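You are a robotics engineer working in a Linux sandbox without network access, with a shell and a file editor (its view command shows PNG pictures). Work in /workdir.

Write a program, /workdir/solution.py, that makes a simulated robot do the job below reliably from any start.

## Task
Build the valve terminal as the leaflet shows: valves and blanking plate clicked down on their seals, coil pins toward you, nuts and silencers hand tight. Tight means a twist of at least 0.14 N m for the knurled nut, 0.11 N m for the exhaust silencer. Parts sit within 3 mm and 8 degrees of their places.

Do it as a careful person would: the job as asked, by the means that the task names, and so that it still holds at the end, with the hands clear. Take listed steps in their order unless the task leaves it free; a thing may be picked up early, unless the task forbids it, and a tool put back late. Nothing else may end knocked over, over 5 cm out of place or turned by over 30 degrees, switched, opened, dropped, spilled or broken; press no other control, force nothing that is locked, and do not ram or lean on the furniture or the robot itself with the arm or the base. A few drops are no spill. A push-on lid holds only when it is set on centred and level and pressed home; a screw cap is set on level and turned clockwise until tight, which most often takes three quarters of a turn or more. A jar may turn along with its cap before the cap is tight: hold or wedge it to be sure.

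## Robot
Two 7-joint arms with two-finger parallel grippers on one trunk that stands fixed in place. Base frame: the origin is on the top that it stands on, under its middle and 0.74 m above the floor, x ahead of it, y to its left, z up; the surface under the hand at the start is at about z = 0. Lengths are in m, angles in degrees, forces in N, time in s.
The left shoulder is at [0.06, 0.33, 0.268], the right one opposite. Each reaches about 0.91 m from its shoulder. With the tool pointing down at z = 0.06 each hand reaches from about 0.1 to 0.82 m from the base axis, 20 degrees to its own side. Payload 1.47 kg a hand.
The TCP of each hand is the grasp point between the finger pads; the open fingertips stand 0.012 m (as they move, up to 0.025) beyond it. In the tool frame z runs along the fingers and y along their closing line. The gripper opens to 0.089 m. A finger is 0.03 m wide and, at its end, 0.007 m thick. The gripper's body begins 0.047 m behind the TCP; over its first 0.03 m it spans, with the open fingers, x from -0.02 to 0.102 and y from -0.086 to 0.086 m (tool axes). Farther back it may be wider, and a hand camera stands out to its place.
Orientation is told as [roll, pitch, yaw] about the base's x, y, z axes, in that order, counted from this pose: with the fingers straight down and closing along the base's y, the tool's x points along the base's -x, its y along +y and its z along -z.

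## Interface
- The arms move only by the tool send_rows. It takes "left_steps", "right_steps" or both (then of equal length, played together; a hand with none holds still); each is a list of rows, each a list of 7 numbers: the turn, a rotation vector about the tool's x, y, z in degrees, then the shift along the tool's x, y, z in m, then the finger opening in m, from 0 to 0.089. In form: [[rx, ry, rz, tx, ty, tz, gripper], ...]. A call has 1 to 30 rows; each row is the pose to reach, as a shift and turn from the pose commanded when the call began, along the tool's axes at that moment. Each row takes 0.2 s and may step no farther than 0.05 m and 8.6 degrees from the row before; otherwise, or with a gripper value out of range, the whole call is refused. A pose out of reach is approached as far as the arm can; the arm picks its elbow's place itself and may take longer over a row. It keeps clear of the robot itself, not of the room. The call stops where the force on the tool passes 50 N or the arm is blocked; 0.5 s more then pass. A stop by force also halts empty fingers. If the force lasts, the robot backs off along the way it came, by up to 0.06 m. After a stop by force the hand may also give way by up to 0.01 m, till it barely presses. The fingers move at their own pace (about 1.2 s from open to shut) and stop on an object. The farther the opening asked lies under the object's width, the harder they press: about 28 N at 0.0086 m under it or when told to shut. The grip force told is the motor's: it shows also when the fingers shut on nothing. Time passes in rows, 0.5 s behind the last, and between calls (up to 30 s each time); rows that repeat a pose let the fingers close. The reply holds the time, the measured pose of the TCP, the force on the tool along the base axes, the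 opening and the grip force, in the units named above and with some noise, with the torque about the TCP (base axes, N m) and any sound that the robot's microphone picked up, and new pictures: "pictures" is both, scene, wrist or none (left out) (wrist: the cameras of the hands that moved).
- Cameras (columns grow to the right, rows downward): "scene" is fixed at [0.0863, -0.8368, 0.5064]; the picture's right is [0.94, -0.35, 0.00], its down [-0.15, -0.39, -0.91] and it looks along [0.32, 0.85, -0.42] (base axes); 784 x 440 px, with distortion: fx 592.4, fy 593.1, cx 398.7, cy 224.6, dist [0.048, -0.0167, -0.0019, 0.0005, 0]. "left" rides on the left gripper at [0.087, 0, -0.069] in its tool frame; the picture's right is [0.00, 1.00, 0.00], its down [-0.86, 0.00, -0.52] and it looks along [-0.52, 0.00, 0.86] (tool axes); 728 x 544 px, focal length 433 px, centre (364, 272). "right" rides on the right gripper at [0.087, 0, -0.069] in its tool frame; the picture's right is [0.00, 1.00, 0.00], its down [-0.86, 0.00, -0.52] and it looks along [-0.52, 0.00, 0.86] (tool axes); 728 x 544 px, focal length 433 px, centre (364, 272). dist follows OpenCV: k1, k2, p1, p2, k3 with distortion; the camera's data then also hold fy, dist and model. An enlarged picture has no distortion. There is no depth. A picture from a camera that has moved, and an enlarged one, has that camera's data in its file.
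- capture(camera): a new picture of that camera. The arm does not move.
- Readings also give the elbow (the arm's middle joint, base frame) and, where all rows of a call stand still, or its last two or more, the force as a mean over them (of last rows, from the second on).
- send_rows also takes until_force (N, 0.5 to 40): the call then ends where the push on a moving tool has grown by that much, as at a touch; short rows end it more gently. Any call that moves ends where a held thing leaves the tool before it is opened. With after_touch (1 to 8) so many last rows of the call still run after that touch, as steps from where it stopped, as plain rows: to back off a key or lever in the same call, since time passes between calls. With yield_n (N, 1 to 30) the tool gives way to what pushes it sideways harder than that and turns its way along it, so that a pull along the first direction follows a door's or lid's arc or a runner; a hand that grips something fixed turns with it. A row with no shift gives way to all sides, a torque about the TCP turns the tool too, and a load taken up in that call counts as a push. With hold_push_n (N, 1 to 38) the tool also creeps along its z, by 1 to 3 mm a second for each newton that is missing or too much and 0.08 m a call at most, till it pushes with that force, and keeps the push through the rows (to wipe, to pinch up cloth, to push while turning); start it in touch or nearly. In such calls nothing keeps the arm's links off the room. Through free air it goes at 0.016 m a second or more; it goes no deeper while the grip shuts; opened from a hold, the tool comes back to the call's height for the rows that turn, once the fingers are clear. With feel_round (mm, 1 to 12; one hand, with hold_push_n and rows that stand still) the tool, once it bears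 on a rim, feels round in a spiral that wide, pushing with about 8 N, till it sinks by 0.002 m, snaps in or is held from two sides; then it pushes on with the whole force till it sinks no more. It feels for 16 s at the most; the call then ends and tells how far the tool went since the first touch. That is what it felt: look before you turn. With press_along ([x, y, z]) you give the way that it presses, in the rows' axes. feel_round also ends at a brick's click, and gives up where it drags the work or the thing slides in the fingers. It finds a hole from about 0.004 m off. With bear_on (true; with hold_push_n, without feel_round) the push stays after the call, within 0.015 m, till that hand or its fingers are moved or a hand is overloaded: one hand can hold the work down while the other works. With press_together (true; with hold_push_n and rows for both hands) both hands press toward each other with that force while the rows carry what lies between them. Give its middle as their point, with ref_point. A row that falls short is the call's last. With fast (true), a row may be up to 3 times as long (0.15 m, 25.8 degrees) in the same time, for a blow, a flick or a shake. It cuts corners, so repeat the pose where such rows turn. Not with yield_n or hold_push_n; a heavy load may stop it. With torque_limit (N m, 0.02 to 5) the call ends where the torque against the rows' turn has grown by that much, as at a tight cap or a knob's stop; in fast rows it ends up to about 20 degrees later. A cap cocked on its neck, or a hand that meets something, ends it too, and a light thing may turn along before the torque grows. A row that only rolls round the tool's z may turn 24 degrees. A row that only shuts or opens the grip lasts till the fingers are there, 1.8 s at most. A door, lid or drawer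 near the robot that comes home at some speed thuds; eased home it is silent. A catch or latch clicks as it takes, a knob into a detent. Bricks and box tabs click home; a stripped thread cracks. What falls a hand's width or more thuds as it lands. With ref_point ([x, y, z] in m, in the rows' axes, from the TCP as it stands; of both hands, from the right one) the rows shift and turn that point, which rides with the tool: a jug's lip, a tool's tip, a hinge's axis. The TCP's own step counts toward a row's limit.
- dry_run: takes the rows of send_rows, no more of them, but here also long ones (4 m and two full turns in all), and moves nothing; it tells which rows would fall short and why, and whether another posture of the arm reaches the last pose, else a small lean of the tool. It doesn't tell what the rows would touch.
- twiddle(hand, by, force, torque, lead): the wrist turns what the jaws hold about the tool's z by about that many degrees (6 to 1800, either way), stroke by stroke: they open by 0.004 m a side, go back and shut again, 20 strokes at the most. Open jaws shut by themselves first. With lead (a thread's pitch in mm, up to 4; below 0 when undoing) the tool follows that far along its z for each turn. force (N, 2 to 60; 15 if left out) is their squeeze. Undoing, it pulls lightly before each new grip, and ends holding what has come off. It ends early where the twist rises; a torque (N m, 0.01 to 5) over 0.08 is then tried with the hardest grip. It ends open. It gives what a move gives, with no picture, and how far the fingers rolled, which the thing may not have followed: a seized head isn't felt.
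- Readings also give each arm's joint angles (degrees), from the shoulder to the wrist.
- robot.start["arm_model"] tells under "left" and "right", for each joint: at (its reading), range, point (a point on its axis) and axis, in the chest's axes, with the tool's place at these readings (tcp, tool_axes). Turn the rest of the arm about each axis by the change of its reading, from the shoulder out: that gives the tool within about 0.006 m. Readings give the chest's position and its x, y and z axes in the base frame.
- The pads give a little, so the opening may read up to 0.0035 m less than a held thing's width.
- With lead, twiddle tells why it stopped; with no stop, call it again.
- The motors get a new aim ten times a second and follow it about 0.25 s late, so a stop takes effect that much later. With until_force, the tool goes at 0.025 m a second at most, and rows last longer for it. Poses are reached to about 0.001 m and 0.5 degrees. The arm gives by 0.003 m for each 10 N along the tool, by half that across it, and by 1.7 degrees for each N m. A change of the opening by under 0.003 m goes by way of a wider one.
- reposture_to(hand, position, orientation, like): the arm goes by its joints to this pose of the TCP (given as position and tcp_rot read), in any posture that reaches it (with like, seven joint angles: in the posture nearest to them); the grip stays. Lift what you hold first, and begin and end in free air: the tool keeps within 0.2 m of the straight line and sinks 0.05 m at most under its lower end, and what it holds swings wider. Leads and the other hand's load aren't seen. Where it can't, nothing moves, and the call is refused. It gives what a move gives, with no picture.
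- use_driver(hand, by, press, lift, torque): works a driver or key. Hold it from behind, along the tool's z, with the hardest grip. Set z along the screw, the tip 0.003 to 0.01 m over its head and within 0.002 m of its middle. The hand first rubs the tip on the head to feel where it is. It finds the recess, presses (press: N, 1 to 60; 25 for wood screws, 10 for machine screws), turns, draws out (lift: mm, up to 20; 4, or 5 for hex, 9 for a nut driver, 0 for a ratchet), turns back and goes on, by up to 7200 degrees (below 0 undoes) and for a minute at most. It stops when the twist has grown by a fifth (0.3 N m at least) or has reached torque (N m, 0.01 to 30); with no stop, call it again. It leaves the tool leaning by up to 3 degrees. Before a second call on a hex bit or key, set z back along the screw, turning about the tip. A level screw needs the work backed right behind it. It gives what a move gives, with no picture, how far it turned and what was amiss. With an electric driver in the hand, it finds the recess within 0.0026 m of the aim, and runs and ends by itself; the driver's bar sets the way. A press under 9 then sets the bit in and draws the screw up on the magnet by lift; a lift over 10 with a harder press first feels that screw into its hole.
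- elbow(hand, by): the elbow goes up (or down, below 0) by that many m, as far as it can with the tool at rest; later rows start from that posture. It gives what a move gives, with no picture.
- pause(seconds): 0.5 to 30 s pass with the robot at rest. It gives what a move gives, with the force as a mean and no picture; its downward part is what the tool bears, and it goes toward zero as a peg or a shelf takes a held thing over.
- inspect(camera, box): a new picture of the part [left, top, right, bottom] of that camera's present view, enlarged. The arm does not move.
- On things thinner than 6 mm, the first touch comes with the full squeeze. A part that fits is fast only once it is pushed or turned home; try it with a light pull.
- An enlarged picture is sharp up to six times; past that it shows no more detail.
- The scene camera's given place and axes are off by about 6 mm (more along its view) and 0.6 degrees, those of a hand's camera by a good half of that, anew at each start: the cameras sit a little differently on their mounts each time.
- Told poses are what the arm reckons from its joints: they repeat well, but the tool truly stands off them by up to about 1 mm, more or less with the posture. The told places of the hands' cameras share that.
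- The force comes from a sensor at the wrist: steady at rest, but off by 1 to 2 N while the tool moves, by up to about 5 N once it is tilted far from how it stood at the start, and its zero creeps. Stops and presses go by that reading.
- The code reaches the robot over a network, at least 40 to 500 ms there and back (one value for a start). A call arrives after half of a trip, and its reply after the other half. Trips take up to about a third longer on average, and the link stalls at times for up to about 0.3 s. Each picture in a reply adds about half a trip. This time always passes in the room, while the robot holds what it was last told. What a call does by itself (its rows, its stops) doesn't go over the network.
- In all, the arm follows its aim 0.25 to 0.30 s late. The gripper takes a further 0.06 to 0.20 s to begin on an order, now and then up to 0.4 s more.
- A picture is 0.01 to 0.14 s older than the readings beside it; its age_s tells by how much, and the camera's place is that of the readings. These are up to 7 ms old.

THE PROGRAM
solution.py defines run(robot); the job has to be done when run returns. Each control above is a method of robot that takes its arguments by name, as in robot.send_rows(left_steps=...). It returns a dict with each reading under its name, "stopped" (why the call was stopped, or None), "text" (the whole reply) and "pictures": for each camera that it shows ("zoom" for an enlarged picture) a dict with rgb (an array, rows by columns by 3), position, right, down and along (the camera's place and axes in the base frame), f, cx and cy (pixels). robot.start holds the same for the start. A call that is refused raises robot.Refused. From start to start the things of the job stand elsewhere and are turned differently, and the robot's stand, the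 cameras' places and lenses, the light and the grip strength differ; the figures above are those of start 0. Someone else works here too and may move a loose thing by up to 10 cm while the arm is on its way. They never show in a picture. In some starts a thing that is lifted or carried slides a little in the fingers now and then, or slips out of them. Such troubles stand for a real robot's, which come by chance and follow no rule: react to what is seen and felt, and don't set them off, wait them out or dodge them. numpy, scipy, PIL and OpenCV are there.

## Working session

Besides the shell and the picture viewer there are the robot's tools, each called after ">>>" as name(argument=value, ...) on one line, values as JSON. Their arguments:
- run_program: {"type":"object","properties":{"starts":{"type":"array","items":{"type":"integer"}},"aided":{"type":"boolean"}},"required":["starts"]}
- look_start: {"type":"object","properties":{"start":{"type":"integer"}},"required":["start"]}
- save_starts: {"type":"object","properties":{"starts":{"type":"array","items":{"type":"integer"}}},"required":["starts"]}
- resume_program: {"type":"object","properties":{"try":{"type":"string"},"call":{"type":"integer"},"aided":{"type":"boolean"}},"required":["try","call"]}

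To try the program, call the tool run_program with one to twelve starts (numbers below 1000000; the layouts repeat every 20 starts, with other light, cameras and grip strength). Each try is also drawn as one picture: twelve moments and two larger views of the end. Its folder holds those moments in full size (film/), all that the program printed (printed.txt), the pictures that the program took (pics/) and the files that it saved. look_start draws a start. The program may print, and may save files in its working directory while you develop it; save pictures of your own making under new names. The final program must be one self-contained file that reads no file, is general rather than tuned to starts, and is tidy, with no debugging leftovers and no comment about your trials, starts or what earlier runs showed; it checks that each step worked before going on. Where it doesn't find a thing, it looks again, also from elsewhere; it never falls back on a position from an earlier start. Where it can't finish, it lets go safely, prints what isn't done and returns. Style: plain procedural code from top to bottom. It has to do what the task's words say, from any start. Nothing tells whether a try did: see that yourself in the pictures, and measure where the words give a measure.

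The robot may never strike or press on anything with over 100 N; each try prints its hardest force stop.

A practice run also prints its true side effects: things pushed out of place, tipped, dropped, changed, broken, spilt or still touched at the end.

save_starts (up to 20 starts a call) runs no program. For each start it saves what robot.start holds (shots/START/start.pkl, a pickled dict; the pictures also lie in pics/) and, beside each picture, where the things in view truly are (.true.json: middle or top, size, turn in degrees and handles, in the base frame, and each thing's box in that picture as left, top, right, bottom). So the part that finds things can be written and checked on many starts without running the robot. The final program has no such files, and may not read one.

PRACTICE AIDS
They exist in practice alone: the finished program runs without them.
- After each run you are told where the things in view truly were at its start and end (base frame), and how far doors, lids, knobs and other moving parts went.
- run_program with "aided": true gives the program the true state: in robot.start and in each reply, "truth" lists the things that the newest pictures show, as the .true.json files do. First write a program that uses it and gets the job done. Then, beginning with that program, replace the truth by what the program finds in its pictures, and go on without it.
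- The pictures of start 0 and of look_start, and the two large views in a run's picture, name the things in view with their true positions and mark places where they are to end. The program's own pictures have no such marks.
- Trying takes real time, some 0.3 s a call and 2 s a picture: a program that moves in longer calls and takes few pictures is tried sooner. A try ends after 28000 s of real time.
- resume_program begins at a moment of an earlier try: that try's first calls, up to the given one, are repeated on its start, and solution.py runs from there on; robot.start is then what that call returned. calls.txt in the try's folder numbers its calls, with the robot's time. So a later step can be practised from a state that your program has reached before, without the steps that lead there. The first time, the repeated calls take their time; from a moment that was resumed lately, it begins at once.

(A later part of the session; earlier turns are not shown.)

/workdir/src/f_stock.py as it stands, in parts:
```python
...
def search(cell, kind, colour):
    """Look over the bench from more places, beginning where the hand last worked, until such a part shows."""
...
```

```bash
cd /workdir && for s in 1 3 10 5; do echo "--- $s"; sed -n '1,/===== 13/p' runs/009_start$s/notes.txt | grep "  >\|lost\|felt\|no hold\|put down\|False" | grep -v "heard: snap$" | cut -c1-200 | head -12; done; my/show.py p 009_start3 440 466 476 503 009_start1 308 009_start5 334
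```

```text
--- 1
#139    > the left tool went since the first touch: [0.0001, 0.0002, -0.0033] | heard: snap | stopped in row 3 (left hand): it sank and bears again, or is held from two sides; the commanded pose is no
#139 felt [-0.19 -0.96 -0.44]
#158    > the left tool went since the first touch: [0.0001, -0.0001, -0.0032] | heard: snap | stopped in row 3 (left hand): it sank and bears again, or is held from two sides; the commanded pose is n
#158 felt [-0.14 -0.92 0.00]
#181    > the left tool went since the first touch: [-0.0001, -0.0001, -0.0014] | heard: snap | stopped in row 3 (left hand): it sank and bears again, or is held from two sides; the commanded pose is 
#181 felt [-0.38 -1.3 0.29]
#187 plan left put down 28.0 w 30 <185.9 408.4 30.9 y-171 l30> <446.8 473.4 30.9 y-159 l30>
#282    > right hand out of reach, approached as far as the arm can: row 1 (row 1: the arm would meet the robot's body; short by 0.004 m and 0.0 degrees)
--- 3
#158    > the left tool went since the first touch: [0.0, 0.0, -0.0026] | heard: snap | stopped in row 3 (left hand): it sank and bears again, or is held from two sides; the commanded pose is now the 
#158 felt [-0.31 -0.32 -0.13]
#175    > the left tool went since the first touch: [-0.0003, 0.0, -0.0031] | heard: snap | stopped in row 3 (left hand): it sank and bears again, or is held from two sides; the commanded pose is now 
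#175 felt [-0.66 -0.55 -0.13]
#216 plan right put down 26.9 w 30 <182.1 223.3 30.9 y169 l30> <245.5 213.2 30.9 y131 l30>
#246    > the right tool went since the first touch: [-0.0001, 0.0002, -0.0022] | heard: snap | stopped in row 3 (right hand): it sank and bears again, or is held from two sides; the commanded pose is
#246 felt [-0.17 2.1 -0.13]
--- 10
#157    > the left tool went since the first touch: [-0.0001, 0.0001, -0.0032] | heard: snap | stopped in row 3 (left hand): it sank and bears again, or is held from two sides; the commanded pose is n
#157 felt [0.20 -0.85 -0.13]
#194    > the left tool went since the first touch: [0.0001, 0.0, -0.0021] | heard: snap | stopped in row 3 (left hand): it sank and bears again, or is held from two sides; the commanded pose is now t
#194 felt [-0.00 -0.58 -0.10]
#213    > the left tool went since the first touch: [0.0, 0.0004, -0.0051] | heard: snap | stopped in row 3 (left hand): it sank and bears again, or is held from two sides; the commanded pose is now t
#213 felt [-0.29 -0.83 -0.32]
#269 lost coil black 0.00 <401.4 -278.8 0.0 y-147>
#269 close look False [0.00 0.00 0.00] 0.00 
--- 5
#138    > the left tool went since the first touch: [-0.0004, 0.0, -0.0008] | heard: snap | stopped in row 3 (left hand): it sank and bears again, or is held from two sides; the commanded pose is now 
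#138 felt [-0.67 2.1 -1.9]
#174    > the right tool went since the first touch: [-0.0002, -0.0007, -0.0056] | heard: snap | stopped in row 3 (right hand): it sank and bears again, or is held from two sides; the commanded pose i
#174 felt [-0.01 -0.49 0.20]
#198    > the right tool went since the first touch: [0.0001, -0.0003, -0.0034] | heard: snap | stopped in row 3 (right hand): it sank and bears again, or is held from two sides; the commanded pose is
#198 felt [0.36 -0.07 0.03]
#215 plan left put down 32.5 w 50 <168.4 274.0 28.0 y-158 l30> <440.6 474.5 28.0 y-100 l30>
#256    > the left tool went since the first touch: [-0.0001, -0.0002, -0.0013] | heard: snap | stopped in row 3 (left hand): it sank and bears again, or is held from two sides; the commanded pose is 
#256 felt [0.34 -0.36 -0.09]
#310    > stopped in row 7 (right hand): the held thing left the tool; the commanded pose is now the measured one
```

View /workdir/my/t.png

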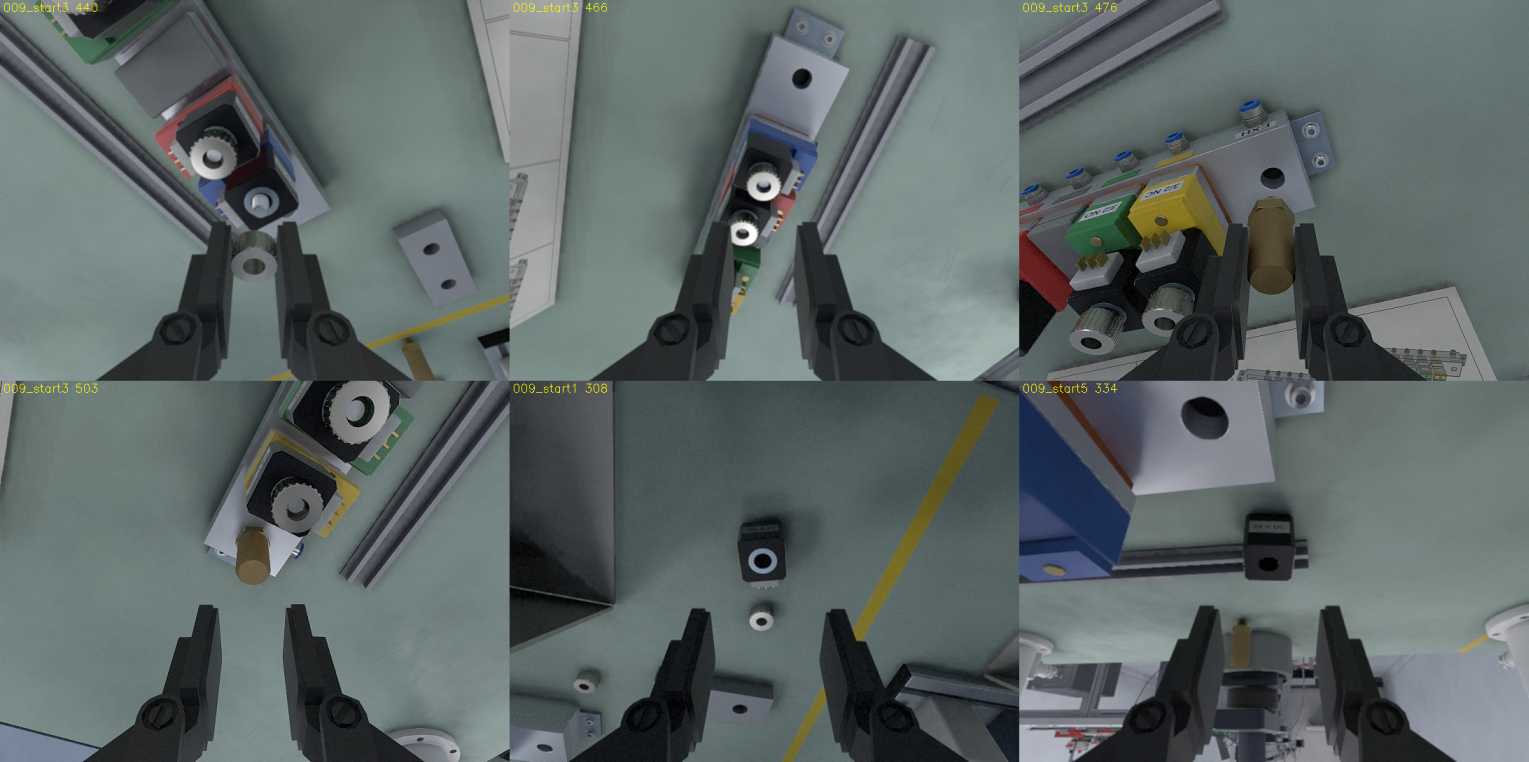

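```bash
cd /workdir && grep -A3 "^30[5-9]" runs/009_start5/trace.txt | cut -c1-150|head -6; grep "^#30[0-9]" runs/009_start5/notes.txt | cut -c1-140; grep "^26[0-9]" runs/009_start10/trace.txt | cut -c1-150;  grep "^#26[5-9]\|^#27[0-2]" runs/009_start10/notes.txt | cut -c1-140; grep -h "held" runs/009*/notes.txt | python3 -c "
import sys,re
for l in sys.stdin:
    m=re.search(r'change \[(.*?)\] \[(.*?)\]',l)
    if m and max(abs(float(x)) for x in (m[1]+' '+m[2]).split())>1.8: print(l.strip()[:140])
" | head -20; my/show.py p 009_start10 269 009_start5 330
```

```text
306 494.8 right <336.7 -169.2 31.1 y167> [-0.45 0.13 -0.13] w 38.4 0.0 F [0.30 0.10 -0.20] J [-68, 23, 90, 156, -46, 33, 76] {'until_force': 7} []
307 496.6 right <336.8 -169.1 31.2 y167> [-0.35 0.23 -0.03] w 28.0 25.8 F [0.00 0.10 -0.20] J [-68, 23, 90, 156, -46, 33, 76] {} []
309 498.7 right <336.2 -169.9 104.8 y168> [-0.13 -0.24 0.52] w 28.0 25.9 F [0.20 0.00 -1.2] J [-88, 37, 115, 154, -43, 52, 75] {} []
310 500.6 right <338.1 -135.9 151.2 y-161> [-10.7 -169.5 -0.17] w 18.5 0.0 F [0.00 -0.20 -0.80] J [-78, 42, 117, 147, -42, 64, 50] {'fast': True} ['st
311 505.2 right <246.0 -600.3 299.5 y125> [-3.3 0.02 -0.50] w 18.5 0.0 F [0.40 0.10 -0.30] J [-141, 76, 132, 127, -51, 112, 54] {'fast': True} []
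314 514.3 right <297.2 -277.1 104.6 y-50> [0.66 -0.13 0.32] w 38.4 0.1 F [0.20 -0.20 -0.40] J [8, -37, 6, 171, 5, 46, -121] {'fast': True} []
#302 sits 0.91 [-0.10 1.3 -0.19] [1.2 0.15 0.57] truth[-0.25 1.5 0.63]
#302 ===== 12 coil black t 487.2 real 650
#303 plan right direct 2.5 w 28 <336.3 -169.7 31.0 y168> <348.8 33.6 95.4 y0>
#305 close look True [-0.36 0.12 0.00] 0.48 truth[1.1 0.21 0.00]
#308 held 0.99 change [-0.39 0.85 0.00] [0.02 0.00 -0.25] [0.68]
261 433.6 right <404.3 -277.3 112.1 y122> [0.27 0.20 -0.85] w 45.6 0.1 F [0.40 0.20 0.00] J [-72, -58, 76, 146, 60, 70, 21] {'fast': True} []
263 437.4 right <403.8 -277.3 43.3 y123> [0.49 0.40 -0.55] w 45.6 0.1 F [0.40 0.00 0.10] J [-78, -56, 91, 148, 71, 62, 17] {'until_force': 7} []
264 439.0 right <403.7 -277.4 43.5 y123> [0.39 0.30 -0.35] w 36.1 23.2 F [0.20 -0.20 0.30] J [-78, -56, 91, 148, 71, 62, 17] {} []
266 441.1 right <404.8 -277.5 112.7 y122> [0.77 0.00 -0.25] w 25.5 0.0 F [0.10 0.00 -0.30] J [-72, -57, 76, 146, 60, 70, 21] {} []
268 442.6 right <404.5 -276.7 112.3 y123> [0.56 0.44 -0.65] w 45.6 0.0 F [0.30 0.00 -0.10] J [-71, -57, 76, 146, 60, 70, 21] {'fast': True} []
#265 held 0.92 change [-0.83 -0.33 -0.02] [-0.02 0.06 -0.30] [0.67]
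#267 plan right direct 2.4 w 36 <403.9 -277.1 43.0 y123> <396.2 35.0 107.4 y-90>
#269 lost coil black 0.00 <401.4 -278.8 0.0 y-147>
#269 found coil black 0.59 <365.5 -316.7 14.9 y-159 l90>
#269 close look False [0.00 0.00 0.00] 0.00 
#270 park right [-87.1 -32.9 25.0 132.1 13.5 78.5 -13.4]
#271 dry left hand would fall short: row 6, 7, 8, 9, 10, 11, 12, 13, 14, 15, 16 (row 6: the arm would meet the other arm; short by 0.069 m a
#272 dry right hand would fall short: row 4, 5, 6, 7, 8, 9, 10 (row 4: the arm would meet the robot's body; short by 0.094 m and 0.0 degrees
#135 held 0.94 change [-0.04 -0.08 5.5] [-0.04 1.1 0.14] [0.24 0.60 0.49 0.52 0.42 0.40]
#171 held 0.89 change [0.42 0.03 4.4] [-0.00 1.8 0.14] [0.27 0.56 0.47 0.51 0.38 0.40]
#210 held 0.94 change [-0.28 -0.02 5.6] [-0.05 0.32 0.15] [0.22 0.55 0.45 0.45 0.38 0.35]
#132 held 0.86 change [-2.6 0.18 2.1] [-0.05 -1.9 0.32] [0.38 0.39 0.35 0.29 0.31 0.27]
#151 held 0.90 change [-0.52 -0.32 5.2] [0.01 0.85 -0.04] [0.31 0.57 0.49 0.51 0.41 0.43]
```

View /workdir/my/t.png

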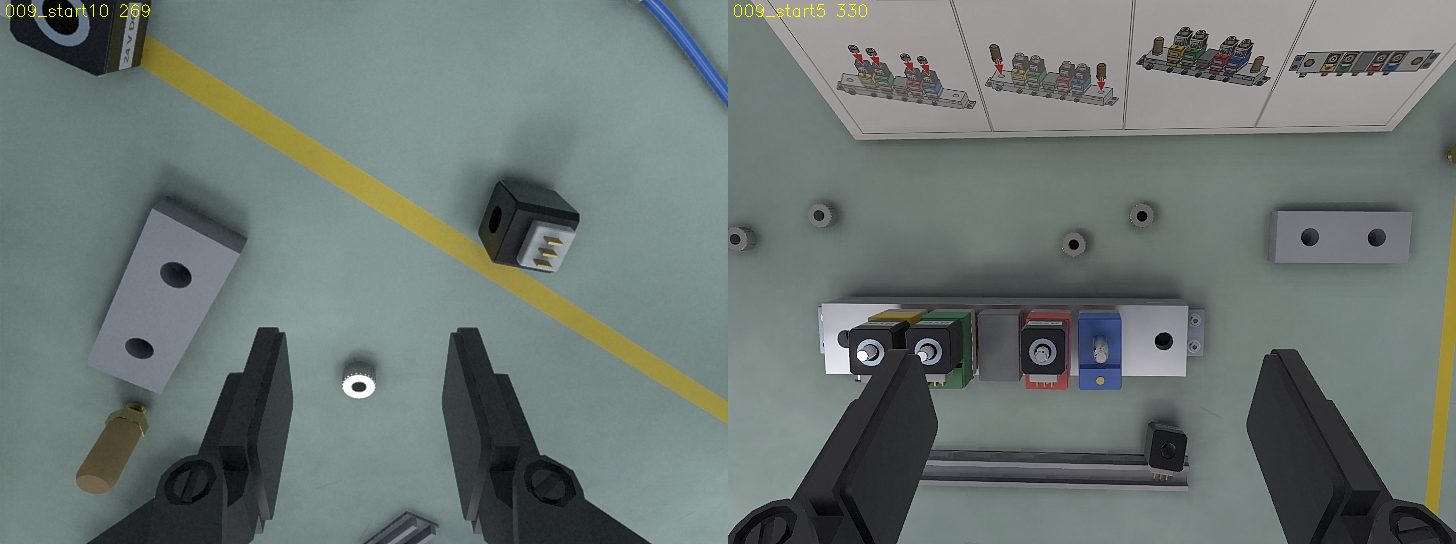

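```bash
cd /workdir && ls && ls src my runs && cat src/a_geom.py src/b_models.py
```

```text
my
pics
runs
shots
solution.py
src
start0
my:
ba.py
base0.py
build.py
cal.pkl
dbg.py
dims.py
e1.py
e2.py
e3.py
e4.py
e5.py
m0.png
m0.py
m1.png
m2.png
m3.png
m4.png
mont.py
off.py
scene1.pkl
scene10.pkl
scene12.pkl
scene13.pkl
scene15.pkl
scene17.pkl
scene19.pkl
scene2.pkl
scene3.pkl
scene5.pkl
scene6.pkl
scene9.pkl
show.py
t.png
t1.py
t2.png
t2.py
t3.py
tile.py

runs:
002_start0
003_start0
004_start0
005_start0
006_start0
007_start1
007_start10
007_start12
007_start13
007_start15
007_start17
007_start19
007_start2
007_start3
007_start5
007_start6
007_start9
008_start1
008_start10
008_start3
009_start1
009_start10
009_start3
009_start5

src:
a_geom.py
b_models.py
c_fit.py
d_scene.py
e_move.py
f_stock.py
g_plan.py
h_job.py
"""Builds the valve terminal: seals, valves and blanking plate, coils, nuts, silencers.

Lengths are in millimetres and angles in degrees; poses are 4 x 4 matrices in the base frame.
Each part has its origin under the middle of its foot, its z upward and its front toward its -x.
"""
import heapq
import itertools

import cv2
import numpy as np
from scipy.optimize import least_squares
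from scipy.spatial import ConvexHull, cKDTree
from scipy.spatial.transform import Rotation


# ---------------------------------------------------------------- poses

def shift(x=0.0, y=0.0, z=0.0):
    pose = np.eye(4)
    pose[:3, 3] = x, y, z
    return pose


def turn(x=0.0, y=0.0, z=0.0):
    pose = np.eye(4)
    pose[:3, :3] = cv2.Rodrigues(np.radians([x, y, z]))[0]
    return pose


def inverse(pose):
    back = np.eye(4)
    back[:3, :3] = pose[:3, :3].T
    back[:3, 3] = -pose[:3, :3].T @ pose[:3, 3]
    return back


def apply(pose, points):
    return np.asarray(points, float) @ pose[:3, :3].T + pose[:3, 3]


def rotation_vector(pose):
    return Rotation.from_matrix(pose[:3, :3]).as_rotvec(degrees=True)


def heading(pose):
    return np.degrees(np.arctan2(-pose[0, 1], pose[1, 1]))


def lean(pose):
    return np.degrees(np.arccos(np.clip(pose[2, 2], -1, 1)))


def wrap(angle, period=360.0):
    return (angle + period / 2) % period - period / 2


def unit(vectors):
    return vectors / (np.linalg.norm(vectors, axis=-1, keepdims=True) + 1e-12)


def angle_between(a, b):
    return np.degrees(np.arccos(np.clip((np.trace(a[:3, :3].T @ b[:3, :3]) - 1) / 2, -1, 1)))


def first(pair):
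    return pair[0]


def apart(a, b):
    """Distance between two poses as seen from above."""
    return np.linalg.norm(a[:2, 3] - b[:2, 3])


# ---------------------------------------------------------------- shapes

def slab(x0, x1, y0, y1, z0, z1, cut=0.0):
    """Corners of a box whose upright edges are cut off."""
    outline = {(x, y) for x in (x0, x1) for y in (y0 + cut, y1 - cut)}
    outline |= {(x, y) for x in (x0 + cut, x1 - cut) for y in (y0, y1)}
    return np.array([(x, y, z) for x, y in sorted(outline) for z in (z0, z1)], float)


def circle(radius, z, x=0.0, y=0.0, sides=32):
    angles = np.arange(sides) * 2 * np.pi / sides
    return np.c_[x + radius * np.cos(angles), y + radius * np.sin(angles), np.full(sides, float(z))]


def lathe(profile, x=0.0, y=0.0):
    return np.vstack([circle(radius, z, x, y) for radius, z in profile])


def planes_of(corners):
    return np.unique(np.round(ConvexHull(corners).equations, 5) + 0.0, axis=0)


def skin_of(corners):
    """Points all over a convex solid, the closer the smaller it is."""
    spacing = 2.5 + np.ptp(corners, axis=0).mean() / 25
    points = [corners]
    for a, b, c in corners[ConvexHull(corners).simplices]:
        steps = np.linspace(0, 1, int(max(np.linalg.norm([b - a, c - a, c - b], axis=1)) / spacing) + 2)
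        s, t = (grid.reshape(-1, 1) for grid in np.meshgrid(steps, steps))
        points.append((a + s * (b - a) + t * (c - a))[(s + t)[:, 0] < 1.001])
    points = np.vstack(points)
    return points[np.unique(np.round(points / spacing), axis=0, return_index=True)[1]]


def make_shape(solids, rings=(), plain=(), spacing=1.5):
    """Edge points of convex solids and of rings (radius, z, x, y, side) on their level faces.

    Plain solids take up room and hide edges, but their own edges aren't looked for.
    """
    rows = []
    for corners in solids:
        hull = ConvexHull(corners)
        for i, k in itertools.product(range(len(hull.simplices)), range(3)):
            j = hull.neighbors[i, k]
            one, other = hull.equations[i, :3], hull.equations[j, :3]
            if j > i and one @ other < 0.9999:
                a, b = corners[np.delete(hull.simplices[i], k)]
                count = max(1, round(np.linalg.norm(b - a) / spacing))
                for t in (np.arange(count) + 0.5) / count:
                    rows.append([*(a + t * (b - a)), *unit(b - a), *one, *other, one @ other < 0.6])
    for radius, z, x, y, side in rings:
        for p in circle(radius, z, x, y, max(16, round(radius * 6))):
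            rows.append([*p, (y - p[1]) / radius, (p[0] - x) / radius, 0, 0, 0, side, 0, 0, side, 1])
    bodies = list(solids) + list(plain)
    return {"edges": np.array(rows, float), "solids": bodies, "corners": np.vstack(bodies),
            "planes": [planes_of(corners) for corners in bodies], "skin": np.vstack([skin_of(c) for c in bodies])}


def gap_to(shape, pose, points):
    """How far the points are outside the shape at least; below zero inside."""
    local = apply(inverse(pose), points)
    return np.min([(local @ planes[:, :3].T + planes[:, 3]).max(-1) for planes in shape["planes"]], axis=0)


PITCH = 36.0
DECK = 30.0
RACK = 10.3
PORTS = [(3.4, x, k * PITCH) for k in range(-2, 3) for x in (-6, 6)] + [(6.9, 0, y) for y in (-122, 122)]
PINS = [(x, k * PITCH) for k in range(-2, 3) for x in (-17, 17)]
PIN_HOLES = [(3, 0, x, 0, -1) for x in (-17, 17)]

SHAPES = {
    "seal": make_shape(
        [slab(-24, 24, -15, 15, 0, 4.3, 2)],
        [(radius, z, x, 0, side) for radius, x in ((3, -17), (3.4, -6), (3.4, 6), (3, 17))
         for z, side in ((4.3, 1), (0, -1))]),
    "blank": make_shape(
        [slab(-25, 25, -15, 15, 0, 9.8, 0.6), slab(-24.9, 24.9, -14.9, 14.9, 9.8, 17.6, 0.6)], PIN_HOLES),
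    "valve": make_shape(
        [slab(-25, 25, -15, 15, 0, 10, 0.6), slab(-24.9, 24.9, -14.9, 14.9, 10, 29.7, 0.6),
         np.vstack([slab(-24.7, -6.7, -14.5, 14.5, 29.7, 32), slab(-24.7, -8.7, -14.5, 14.5, 34, 34)]),
         lathe([(5, 29.7), (5, 56), (4, 57)], 9), lathe([(4, 57), (4, 64.5), (3, 66)], 9)],
        [(2.9, 34.7, -17, 0, 1)]),
    "coil": make_shape(
        [slab(-14.9, 14.9, -13.9, 13.9, 0, 26.2, 2.4), slab(-21, -14.9, -9, 9, 7.5, 23)],
        [(8.5, 26.7, 0, 0, 1), (5.4, 26.7, 0, 0, 1), (5.4, 0, 0, 0, -1)],
        plain=[slab(-26, -21, -5.5, 5.5, 12, 18)]),
    "nut": make_shape(
        [lathe([(9.3, 0.3), (9.3, 10), (8.4, 11)])], [(8.5, 11, 0, 0, 1), (4.4, 11, 0, 0, 1), (4.4, 0, 0, 0, -1)]),
    "silencer": make_shape(
        [lathe([(9.8, 14), (9.8, 49), (8, 52)]), lathe([(5, 0), (6.3, 1.5), (6.3, 8)])],
        plain=[lathe([(11, 8), (11, 14)])]),
    "manifold": make_shape(
        [slab(-28, 28, -140, 140, 0, DECK)], [(radius, DECK, x, y, 1) for radius, x, y in PORTS],
        plain=[lathe([(2.6, DECK), (2.6, 39), (1, 42)], x, y)[::4] for x, y in PINS]
        + [slab(-41, -28, y - 8, y + 8, 4, 20) for y in (-72, -36, 0, 36, 72, 122)]
        + [slab(-22, 22, -162, 162, 0, 7)], spacing=6),
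    "rack": make_shape([], plain=[slab(-16, 16, -148, 148, 0, RACK)]),
    "leaflet": make_shape([], plain=[np.vstack([slab(-2, 230, -214, 214, 0, 3), slab(165, 230, -214, 214, 3, 265)])]),
    "robot": make_shape([], plain=[
        lathe([(50, 0), (50, 85)]), slab(-60, 95, -28, 28, 85, 125), slab(-60, 50, -28, 28, 125, 500),
        *(lathe([(radius, 0), (radius, top)], 60, y) for radius, top in ((63, 12), (50, 330)) for y in (-330, 330))]),
}


# Points inside each part that show its colour from any side.
CORES = {kind: np.array(points, float) for kind, points in {
    "seal": list(itertools.product((-20, -11, 0, 11, 20), (-11, -6, 6, 11), (2.2,))),
    "blank": list(itertools.product((-20, -10, 0, 10, 20), (-10, 0, 10), (12, 17))),
    "valve": list(itertools.product((-20, -10, 0, 10, 20), (-10, 0, 10), (15, 25))),
    "coil": list(itertools.product((-10, 0, 10), (-10, 0, 10), (4, 13, 22))),
    "nut": circle(6.6, 10.5, sides=12),
    "silencer": list(itertools.product((-5, 5), (-5, 5), (20, 27, 33, 39, 46))),
}.items()}
BLOB_SIZE = {"seal": 11, "blank": 11, "valve": 11, "coil": 10, "nut": 6, "silencer": 7}
SYMMETRY = {"seal": 180, "blank": 180, "valve": 360, "coil": 360, "nut": 1, "silencer": 1}
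# The ways in which each part can lie, as turns from upright.
LYING = {"seal": [], "nut": [(0, 90)], "silencer": [(0, 91)], "blank": [(90, 0), (0, 90), (180, 0)],
         "coil": [(90, 0), (-90, 0), (0, 90), (0, -90), (0, -50), (180, 0)],
         "valve": [(90, 0), (-90, 0), (0, 90), (0, -90), (0, -134), (108, 0), (-108, 0)]}


def resting(kind, tilt=(0, 0), z=0.0):
    pose = turn(*tilt)
    return shift(z=z - apply(pose, SHAPES[kind]["edges"][:, :3])[:, 2].min()) @ pose


def tip_reach(width):
    """How far the fingertips stand beyond the TCP: the fingers swing on arcs."""
    return np.sqrt(54.7 ** 2 - (width / 2 - 9) ** 2) - 29.5


def gripper_boxes(width):
    """The hand as boxes in the tool frame: rows of x, y and z ranges. The fingers come first."""
    tip, pad = tip_reach(width), width / 2
    finger = [(15, pad, pad + 7, tip - 55, tip), (12, pad, pad + 12.5, tip - 55, tip - 11),
              (15, pad, pad + 17, tip - 65, tip - 39), (8, pad, pad + 32, tip - 70, tip - 50),
              (6, pad, pad + 49, tip - 90, tip - 62)]
    boxes = [[(-x, x), sorted((side * y0, side * y1)), (z0, z1)] for x, y0, y1, z0, z1 in finger for side in (-1, 1)]
    return np.array(boxes + [
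        [(-26, 26), (-52, 52), (-80, -44)], [(-40, 40), (-54, 54), (-150, -80)], [(-62, 0), (-22, 22), (-127, -83)],
        [(62, 112), (-24, 24), (-105, -60)], [(0, 90), (-10, 10), (-134, -85)],
        [(-48, 48), (-48, 48), (-290, -150)]], float)


def finger_shape(width):
    solids = [slab(*box.ravel()) for box in gripper_boxes(width)[:8]]
    return {"solids": solids, "planes": [planes_of(corners) for corners in solids]}
```

```bash
cd /workdir && cat src/c_fit.py src/d_scene.py
```

```text
# ---------------------------------------------------------------- pictures and edges

def project(view, points):
    local = apply(inverse(view["pose"]), points)
    return local[..., :2] / np.maximum(local[..., 2:], 1.0) * view["f"] + view["centre"]


def on_level(view, pixels, z):
    """Where the rays through these pixels meet the level plane at height z."""
    flat = (np.asarray(pixels, float) - view["centre"]) / view["f"]
    rays = np.concatenate([flat, np.ones_like(flat[..., :1])], -1) @ view["pose"][:3, :3].T
    eye = view["pose"][:3, 3]
    return eye + rays * (z - eye[2]) / np.minimum(rays[..., 2:], -0.05)


def pixels_per_mm(view, point):
    return view["f"] / max(20.0, apply(inverse(view["pose"]), point)[2])


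def in_picture(view, pixels, margin=3):
    rows, columns = view["rgb"].shape[:2]
    return ((pixels > margin) & (pixels < [columns - 1 - margin, rows - 1 - margin])).all(-1)


def in_sight(view, pixels):
    """Which pixels are in the picture and not behind the fingers."""
    keep = in_picture(view, pixels)
    keep[keep] = view["open"][tuple(np.round(pixels[keep]).astype(int).T[::-1])]
    return keep


def sample(image, pixels):
    return cv2.remap(image, pixels.astype(np.float32), None, cv2.INTER_LINEAR, borderMode=cv2.BORDER_REPLICATE)


def gradients(view, blur):
    """Column and row gradients of the log brightness and of two colour ratios."""
    blur = max(1.0, round(blur * 2) / 2)
    if blur not in view:
        red, green, blue = cv2.split(np.log(view["rgb"].astype(np.float32) + 20))
        mix = cv2.merge([(red + green + blue) / 3, 2.5 * (green - (red + blue) / 2), 0.7 * (red - blue)])
        mix = cv2.GaussianBlur(mix, (0, 0), blur)
        view[blur] = [cv2.Sobel(mix, cv2.CV_32F, dx, 1 - dx, scale=blur * 2.5 / 8) for dx in (1, 0)]
    return view[blur]


def edge_strength(view, blur, pixels, normals):
    """How big a step the picture has across these normals, less the step along the edge."""
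    by_column, by_row = (sample(g, pixels) for g in gradients(view, blur))
    nx, ny = normals[..., :1].astype(np.float32), normals[..., 1:].astype(np.float32)
    across = np.linalg.norm(by_column * nx + by_row * ny, axis=-1)
    along = np.linalg.norm(by_column * ny - by_row * nx, axis=-1)
    return np.maximum(across - 1.2 * along, 0)


def hidden(points, eye, bodies):
    """Which points are inside or behind one of the convex bodies, given by their planes."""
    rays = unit(eye - points)
    covered = np.zeros(len(points), bool)
    for planes in bodies:
        height = points @ planes[:, :3].T + planes[:, 3] - 0.02
        rate = rays @ planes[:, :3].T + 1e-9
        enter = np.where(rate < 0, -height / rate, 0.5).max(1)
        leave = np.where(rate > 0, -height / rate, 1e4).min(1)
        covered |= leave > np.maximum(enter, 0.5) + 0.5
    return covered


def outline_mask(view, things, margin):
    """The pixels that these things cover, widened by a margin in mm."""
    mask = np.zeros(view["open"].shape, np.uint8)
    for shape, pose in things:
        for corners in shape["solids"]:
            points = apply(pose, corners)
            if apply(inverse(view["pose"]), points)[:, 2].min() > 10:
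                hull = cv2.convexHull(np.round(project(view, points)).astype(np.int32))
                cv2.fillConvexPoly(mask, hull, 1)
                cv2.polylines(mask, [hull], True, 1, max(1, round(2 * margin * pixels_per_mm(view, points.mean(0)))))
    return mask > 0


def visible_edges(view, shape, pose, others=()):
    """The shape's edge points and their tangents, in its own frame, that this view can see."""
    edges = shape["edges"]
    eye = view["pose"][:3, 3]
    local_eye = apply(inverse(pose), eye)
    rays = unit(local_eye - edges[:, :3])
    one, other = (edges[:, 6:9] * rays).sum(1), (edges[:, 9:12] * rays).sum(1)
    edges = edges[((one > 0) != (other > 0)) | ((np.minimum(one, other) > 0.12) & (edges[:, 12] > 0))]
    edges = edges[~hidden(edges[:, :3] + 0.1 * (edges[:, 6:9] + edges[:, 9:12]), local_eye, shape["planes"])]
    points = apply(pose, edges[:, :3])
    keep = in_sight(view, project(view, points))
    for other_shape, other_pose in others:
        back = inverse(other_pose)
        keep[keep] = ~hidden(apply(back, points[keep]), apply(back, eye), other_shape["planes"])
    return edges[keep, :3], edges[keep, 3:6]


def project_edges(view, points, tangents):
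    pixels = project(view, points)
    along = unit(project(view, points + 0.1 * tangents) - pixels)
    return pixels, np.stack([along[..., 1], -along[..., 0]], -1)


def match_edges(view, points, tangents, reach):
    """For each edge point the picture's edge within reach (mm): its place, normal and weight."""
    scale = pixels_per_mm(view, points.mean(0))
    pixels, normals = project_edges(view, points, tangents)
    span = max(2.5, reach * scale)
    steps = np.linspace(-span, span, 31)
    line = pixels[:, None] + steps[:, None] * normals[:, None]
    strength = edge_strength(view, scale * 0.2, line, normals[:, None])
    before, middle, after = strength[:, :-2], strength[:, 1:-1], strength[:, 2:]
    merit = (middle >= before) * (middle > after) * middle / (middle + 0.12)
    best = (merit * np.exp(-(steps[1:-1] / span) ** 2)).argmax(1)
    pick = np.arange(len(points)), best
    bend = before[pick] - 2 * middle[pick] + after[pick]
    fine = np.clip(0.5 * (before[pick] - after[pick]) / np.minimum(bend, -1e-6), -0.5, 0.5)
    offset = steps[best + 1] + fine * (steps[1] - steps[0])
    return pixels + offset[:, None] * normals, normals / scale, merit[pick] * (middle[pick] > 0.03)


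def moved(pose, pivot, change):
    """The pose after a shift and a turn, told in the pivot's frame."""
    return pivot @ shift(*change[:3]) @ turn(*change[3:]) @ inverse(pivot) @ pose


def refine(views, shape, pose, freedom, reaches=(2.5, 1.5, 0.8), others=(), axes=None):
    """Pull the shape onto the edges in the views. Gives the pose and the share of edges that fit.

    freedom tells how far it may be off: three shifts and three turns, along the axes given.
    """
    pivot = np.eye(4) if axes is None else axes.copy()
    pivot[:3, 3] = apply(pose, shape["corners"].mean(0))
    change, share = np.zeros(6), 0.0
    for reach in reaches:
        now = moved(pose, pivot, change * freedom)
        matches = []
        for view in views:
            points, tangents = visible_edges(view, shape, now, others)
            if len(points) >= 15:
                found = match_edges(view, apply(now, points), tangents @ now[:3, :3].T, reach)
                matches.append((view, points, *found))
        if not matches:
            return pose, 0.0
        weights = np.concatenate([match[4] for match in matches])
        grain = np.concatenate([np.linalg.norm(match[3], axis=1) for match in matches])

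        def gaps(trial):
            at = moved(pose, pivot, trial * freedom)
            return np.concatenate([((project(view, apply(at, points)) - places) * normals).sum(1)
                                   for view, points, places, normals, _ in matches])

        for _ in range(3):
            gap = gaps(change)
            slopes = np.stack([(gaps(change + 0.01 * step) - gap) / 0.01 for step in np.eye(6)], 1)
            trust = 3 * weights / (1 + (gap / np.maximum(0.3 * reach, 0.5 * grain)) ** 2)
            change -= np.linalg.solve(slopes.T * trust @ slopes + np.eye(6), slopes.T * trust @ gap + change)
        share = np.mean((weights > 0) & (np.abs(gaps(change)) < np.maximum(0.6, grain)))
    return moved(pose, pivot, change * freedom), share


def sweep(views, shape, pose, offsets, blur, others=()):
    """The best of these shifts of the pose, with its score, on edges blurred by so many mm."""
    scores, count = np.zeros(len(offsets)), 10
    for view in views:
        points, tangents = visible_edges(view, shape, pose, others)
        if len(points) >= 15:
            thin = slice(None, None, len(points) // 150 + 1)
            points, tangents = apply(pose, points[thin]), tangents[thin] @ pose[:3, :3].T
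            strength = edge_strength(view, blur * pixels_per_mm(view, pose[:3, 3]),
                                     *project_edges(view, points + offsets[:, None], tangents))
            scores += (strength / (strength + 0.12)).sum(1)
            count += len(points)
    return scores.max() / count, shift(*offsets[scores.argmax()]) @ pose


def lattice(reach, step, axes=((1, 0, 0), (0, 1, 0))):
    steps = np.arange(-reach, reach + step / 2, step)
    return np.array(list(itertools.product(steps, steps))) @ np.array(axes, float)


def from_above(view, image, z, corner, size, step):
    """The image laid out on the level plane at height z: rows run along x, columns along y."""
    xs, ys = np.meshgrid(*(corner[i] + np.arange(0, size[i], step) for i in (0, 1)), indexing="ij")
    pixels = project(view, np.stack([xs, ys, np.full_like(xs, z)], -1))
    return cv2.remap(image, pixels.astype(np.float32), None, cv2.INTER_LINEAR)


# ---------------------------------------------------------------- finding things in a picture

def best_match(plan, corner, step, points, weights):
    """The level pose at which these weighted points gather most from the plan, and their mean there."""
    rim = int(np.abs(points).sum(1).max() / step) + 2
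    padded = np.pad(plan, rim)
    guesses = []
    for angle in np.arange(-24, 24.1, 1.5):
        cells = np.round(apply(turn(z=angle), points) / step).astype(int) + rim
        votes = sum(weight * padded[x:x + plan.shape[0], y:y + plan.shape[1]] for (x, y, _), weight in zip(cells, weights))
        place = corner + step * np.array(np.unravel_index(votes.argmax(), votes.shape))
        guesses.append((votes.max() / len(points), shift(*place) @ turn(z=angle)))
    return max(guesses, key=first)


def find_manifold(view):
    """The manifold's pose from the pattern of its dark ports, or None."""
    grey = cv2.GaussianBlur(view["rgb"].mean(2, dtype=np.float32), (0, 0), 0.8) + 5
    dark = 1 - grey / cv2.morphologyEx(grey, cv2.MORPH_CLOSE, np.ones((31, 31), np.uint8))
    corner = np.array([150.0, -450.0])
    plan = from_above(view, (dark * view["open"]).astype(np.float32), DECK, corner, (500, 1000), 1.0)
    spots = np.clip(cv2.GaussianBlur(plan, (0, 0), 2) - cv2.GaussianBlur(plan, (0, 0), 9), -0.1, 0.25)
    votes, pose = best_match(spots, corner, 1, [(x, y, 0) for _, x, y in PORTS], [1] * len(PORTS))
    pose, share = refine([view], SHAPES["manifold"], pose, np.array([10, 10, 5, 1, 1, 5.0]), (3, 2, 1.5))
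    return shift(*pose[:2, 3]) @ turn(z=heading(pose)) if votes > 0.165 and share > 0.6 else None


def fit_mount(views, manifold):
    """How the camera truly sits, against its told place, and the manifold's pose, from several views."""
    ports = np.array([(x, y, DECK) for _, x, y in PORTS] + [(x, y, DECK) for x in (-28, 28) for y in (-90, 0, 90)])
    seen = []
    for view in views:
        _, pose = sweep([view], SHAPES["manifold"], manifold, lattice(15, 1), 1.0)
        pose, share = refine([view], SHAPES["manifold"], pose, np.array([10, 10, 5, 1, 1, 5.0]), (3, 2, 1, 0.8))
        pixels = project(view, apply(pose, ports))
        if share > 0.55:
            seen.append((view, ports[in_picture(view, pixels)], pixels[in_picture(view, pixels)]))
    if len(seen) < 3:
        return None

    def unpack(x):
        return shift(*x[:3]) @ turn(*x[3:6]), manifold @ shift(*x[6:8]) @ turn(z=x[8])

    def misses(x):
        mount, pose = unpack(x)
        gaps = [(project(dict(view, pose=view["told"] @ mount), apply(pose, points)) - pixels).ravel()
                for view, points, pixels in seen]
        return np.concatenate(gaps + [x[:3] / 10, x[3:6]])

    return unpack(least_squares(misses, np.zeros(9), loss="soft_l1", f_scale=0.5).x)



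HUES = {"green": (-160, -128, 0.3), "yellow": (-90, -73, 0.6), "brown": (-73, -50, 0.28),
        "orange": (-50, -18, 0.42), "red": (-15, 10, 0.4), "blue": (100, 145, 0.35)}


def tints(view):
    """Log brightness and the log ratios of red and of blue to green."""
    red, green, blue = cv2.split(np.log(cv2.GaussianBlur(view["rgb"].astype(np.float32), (0, 0), 1.2) + 8))
    return cv2.merge([(red + green + blue) / 3, red - green, blue - green])


def bench_tint(views, manifold):
    found = []
    for view in views:
        pixels = project(view, apply(manifold @ shift(-60), lattice(200, 10)))
        found.append(sample(tints(view), pixels[None])[0][in_sight(view, pixels)])
    return np.median(np.vstack(found), axis=0)


def colour_mask(view, colour):
    """Where the picture has this colour. Colours are told against the bench, which is a little green."""
    if colour not in view:
        light, red, blue = cv2.split(tints(view) - view["tint"] - np.float32([0, 0.08, 0.08]))
        hue, depth = np.degrees(np.arctan2(blue, red)), np.hypot(red, blue)
        masks = {name: (hue > low) & (hue < high) & (depth > least) for name, (low, high, least) in HUES.items()}
        masks["bench"] = (red + blue < -0.095) & (np.abs(red - blue) < 0.12) & (depth < 0.22)
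        masks["grey"] = (depth < 0.16) & (light > -0.9) & ~masks["bench"]
        masks["black"] = (depth < 0.3) & (light < -0.8) & ~masks["bench"]
        view.update({name: (mask & view["open"]).astype(np.uint8) for name, mask in masks.items()})
    return view[colour]


def colour_share(views, colour, points):
    """The share of this colour at the points, over all views that have them in sight."""
    found = []
    for view in views:
        pixels = project(view, points)
        found.extend(sample(colour_mask(view, colour), pixels[None])[0][in_sight(view, pixels)])
    return np.mean(found) if found else 0.0


def bench_plan(views, area, things=()):
    """In cells of 2 mm: 1 where some view shows the bare bench, -1 where something unknown covers it, else 0."""
    bare = covered = False
    for view in views:
        known = outline_mask(view, things, 2)
        clear = (colour_mask(view, "bench") | cv2.dilate(colour_mask(view, "yellow"), np.ones((9, 9)))) > 0
        bare = bare | from_above(view, (clear & ~known).astype(np.uint8), 0, *area, 2)
        covered = covered | from_above(view, (view["open"] & ~clear & ~known).astype(np.uint8), 0, *area, 2)
    return np.where(bare, 1.0, -1.0 * covered).astype(np.float32)


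def find_leaflet(views, manifold):
    """The pose of the leaflet's stand, from its foot: bare bench before it and beside it."""
    area = manifold[:2, 3] + (70, -420), (220, 840)
    along = np.arange(-200, 201, 20)
    before = [(-5, y, 0) for y in along] + [(x, y, 0) for x in (3, 9, 15) for y in (-226, -218, 218, 226)]
    behind = [(5, y, 0) for y in along] + [(30, y, 0) for y in along] + [(5, y, 0) for y in (-207, -204, 204, 207)]
    votes, pose = best_match(bench_plan(views, area), area[0], 2, before + behind, [1] * len(before) + [-1] * len(behind))
    return pose if votes > 0.5 else None


def find_clutter(views, area, things):
    """Points on whatever else lies flat on the bench."""
    covered = (bench_plan(views, area, things) < 0).astype(np.uint8)
    cells = np.argwhere(cv2.erode(covered, np.ones((3, 3)))[::2, ::2])
    return np.c_[area[0] + 4 * cells, np.full(len(cells), 13.0)]


def blobs(views, kind, colour, z, area, others):
    """Places on the level z with a patch of the part's colour and about its size, the plainest first."""
    votes = seen = 0
    for view in views:
        unknown = (view["open"] & ~outline_mask(view, others, 0)).astype(np.float32)
        votes = votes + from_above(view, colour_mask(view, colour) * unknown, z, *area, 2)
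        seen = seen + from_above(view, unknown, z, *area, 2)
    plan, spread = votes / np.maximum(seen, 1), BLOB_SIZE[kind] / 2
    merit = cv2.GaussianBlur(plan, (0, 0), spread) - cv2.GaussianBlur(plan, (0, 0), 2.2 * spread)
    peaks = np.argwhere((merit == cv2.dilate(merit, np.ones((9, 9)))) & (merit > 0.1))
    return [np.array([*(area[0] + 2 * peak), z]) for peak in sorted(peaks, key=lambda peak: -merit[tuple(peak)])]


def best_views(views, place, size, others):
    around = place + lattice(size, size / 2)
    bodies = [(inverse(pose), shape["planes"]) for shape, pose in others]
    merits = []
    for view in views:
        clear = in_sight(view, project(view, place + 2 * (around - place)))
        for back, planes in bodies:
            clear[clear] = ~hidden(apply(back, around[clear]), apply(back, view["pose"][:3, 3]), planes)
        offset = view["pose"][:3, 3] - place
        merits.append(max(0, clear.mean() - 0.4) ** 2 * offset[2] / (offset @ offset))
    return [views[i] for i in np.argsort(merits)[::-1][:3] if merits[i] > 0.45 * max(merits)]


def nearby(things, place, reach=80):
    return [(shape, pose) for shape, pose in things if gap_to(shape, pose, place) < reach]


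def rate(views, kind, colour, pose, others):
    """How well the views bear this pose out (0 to 1): by its edges, its colour and the bench around it."""
    if any(gap_to(shape, at, apply(pose, CORES[kind])).min() < -2 for shape, at in others):
        return 0.0
    edges, _ = sweep(views, SHAPES[kind], pose, np.zeros((1, 3)), 0.6, others)
    inside = colour_share(views, colour, apply(pose, CORES[kind]))
    thing, spill = [(SHAPES[kind], pose)], []
    for view in views:
        rim = outline_mask(view, thing, 6) & ~outline_mask(view, thing, 2.5) & ~outline_mask(view, others, 1)
        spill.extend((colour_mask(view, colour) | colour_mask(view, "black"))[rim])
    return edges * min(1.0, inside / 0.5) * np.clip(1.2 - 1.6 * np.sum(spill) / (len(spill) + 20), 0.2, 1)


def settle(views, kind, colour, pose, others):
    """A resting part's pose drawn onto its edges, with its rating."""
    turning = 20.0 if SYMMETRY[kind] > 1 or abs(pose[2, 2]) < 0.99 else 0.0
    pose, _ = refine(views, SHAPES[kind], pose, np.array([10, 10, 0, 0, 0, turning]), others=others)
    return rate(views[:2], kind, colour, pose, others), pose


def fit_part(views, kind, colour, place, rests, others):
    """The rating and pose of a part seen near this place, resting in one of the given ways."""
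    views, others = best_views(views, place, BLOB_SIZE[kind], others), nearby(others, place)
    guesses = []
    for rest in rests if views else []:
        for angle in range(0, SYMMETRY[kind] if abs(rest[2, 2]) > 0.99 else 360, 12):
            pose = turn(z=angle) @ rest
            middle = apply(pose, CORES[kind].mean(0))
            pose = shift(*(on_level(views[0], project(views[0], place), middle[2]) - middle)) @ pose
            guesses.append(sweep(views[:2], SHAPES[kind], pose, lattice(9, 1.5), 1.2))
    guesses = sorted(guesses, key=first, reverse=True)[:2 + 2 * len(rests)]
    return max((settle(views, kind, colour, pose, others) for _, pose in guesses), key=first, default=(0.0, None))


def find_parts(views, kind, colour, area, rests, others):
    """The ratings and poses of such parts in the area, the best first."""
    z = np.mean([apply(rest, CORES[kind].mean(0))[2] for rest in rests])
    places = (place for place in blobs(views, kind, colour, z, area, others)
              if colour_share(views, "bench", place + circle(3 * BLOB_SIZE[kind], 0)) > 0.1
              and not nearby(others, place, 1))
    fits = [fit_part(views, kind, colour, place, rests, others) for place in itertools.islice(places, 20)]
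    found = []
    for score, pose in sorted(fits, key=first, reverse=True):
        if score > 0 and all(apart(pose, other) > 15 for _, other in found):
            found.append((score, pose))
    return found
```

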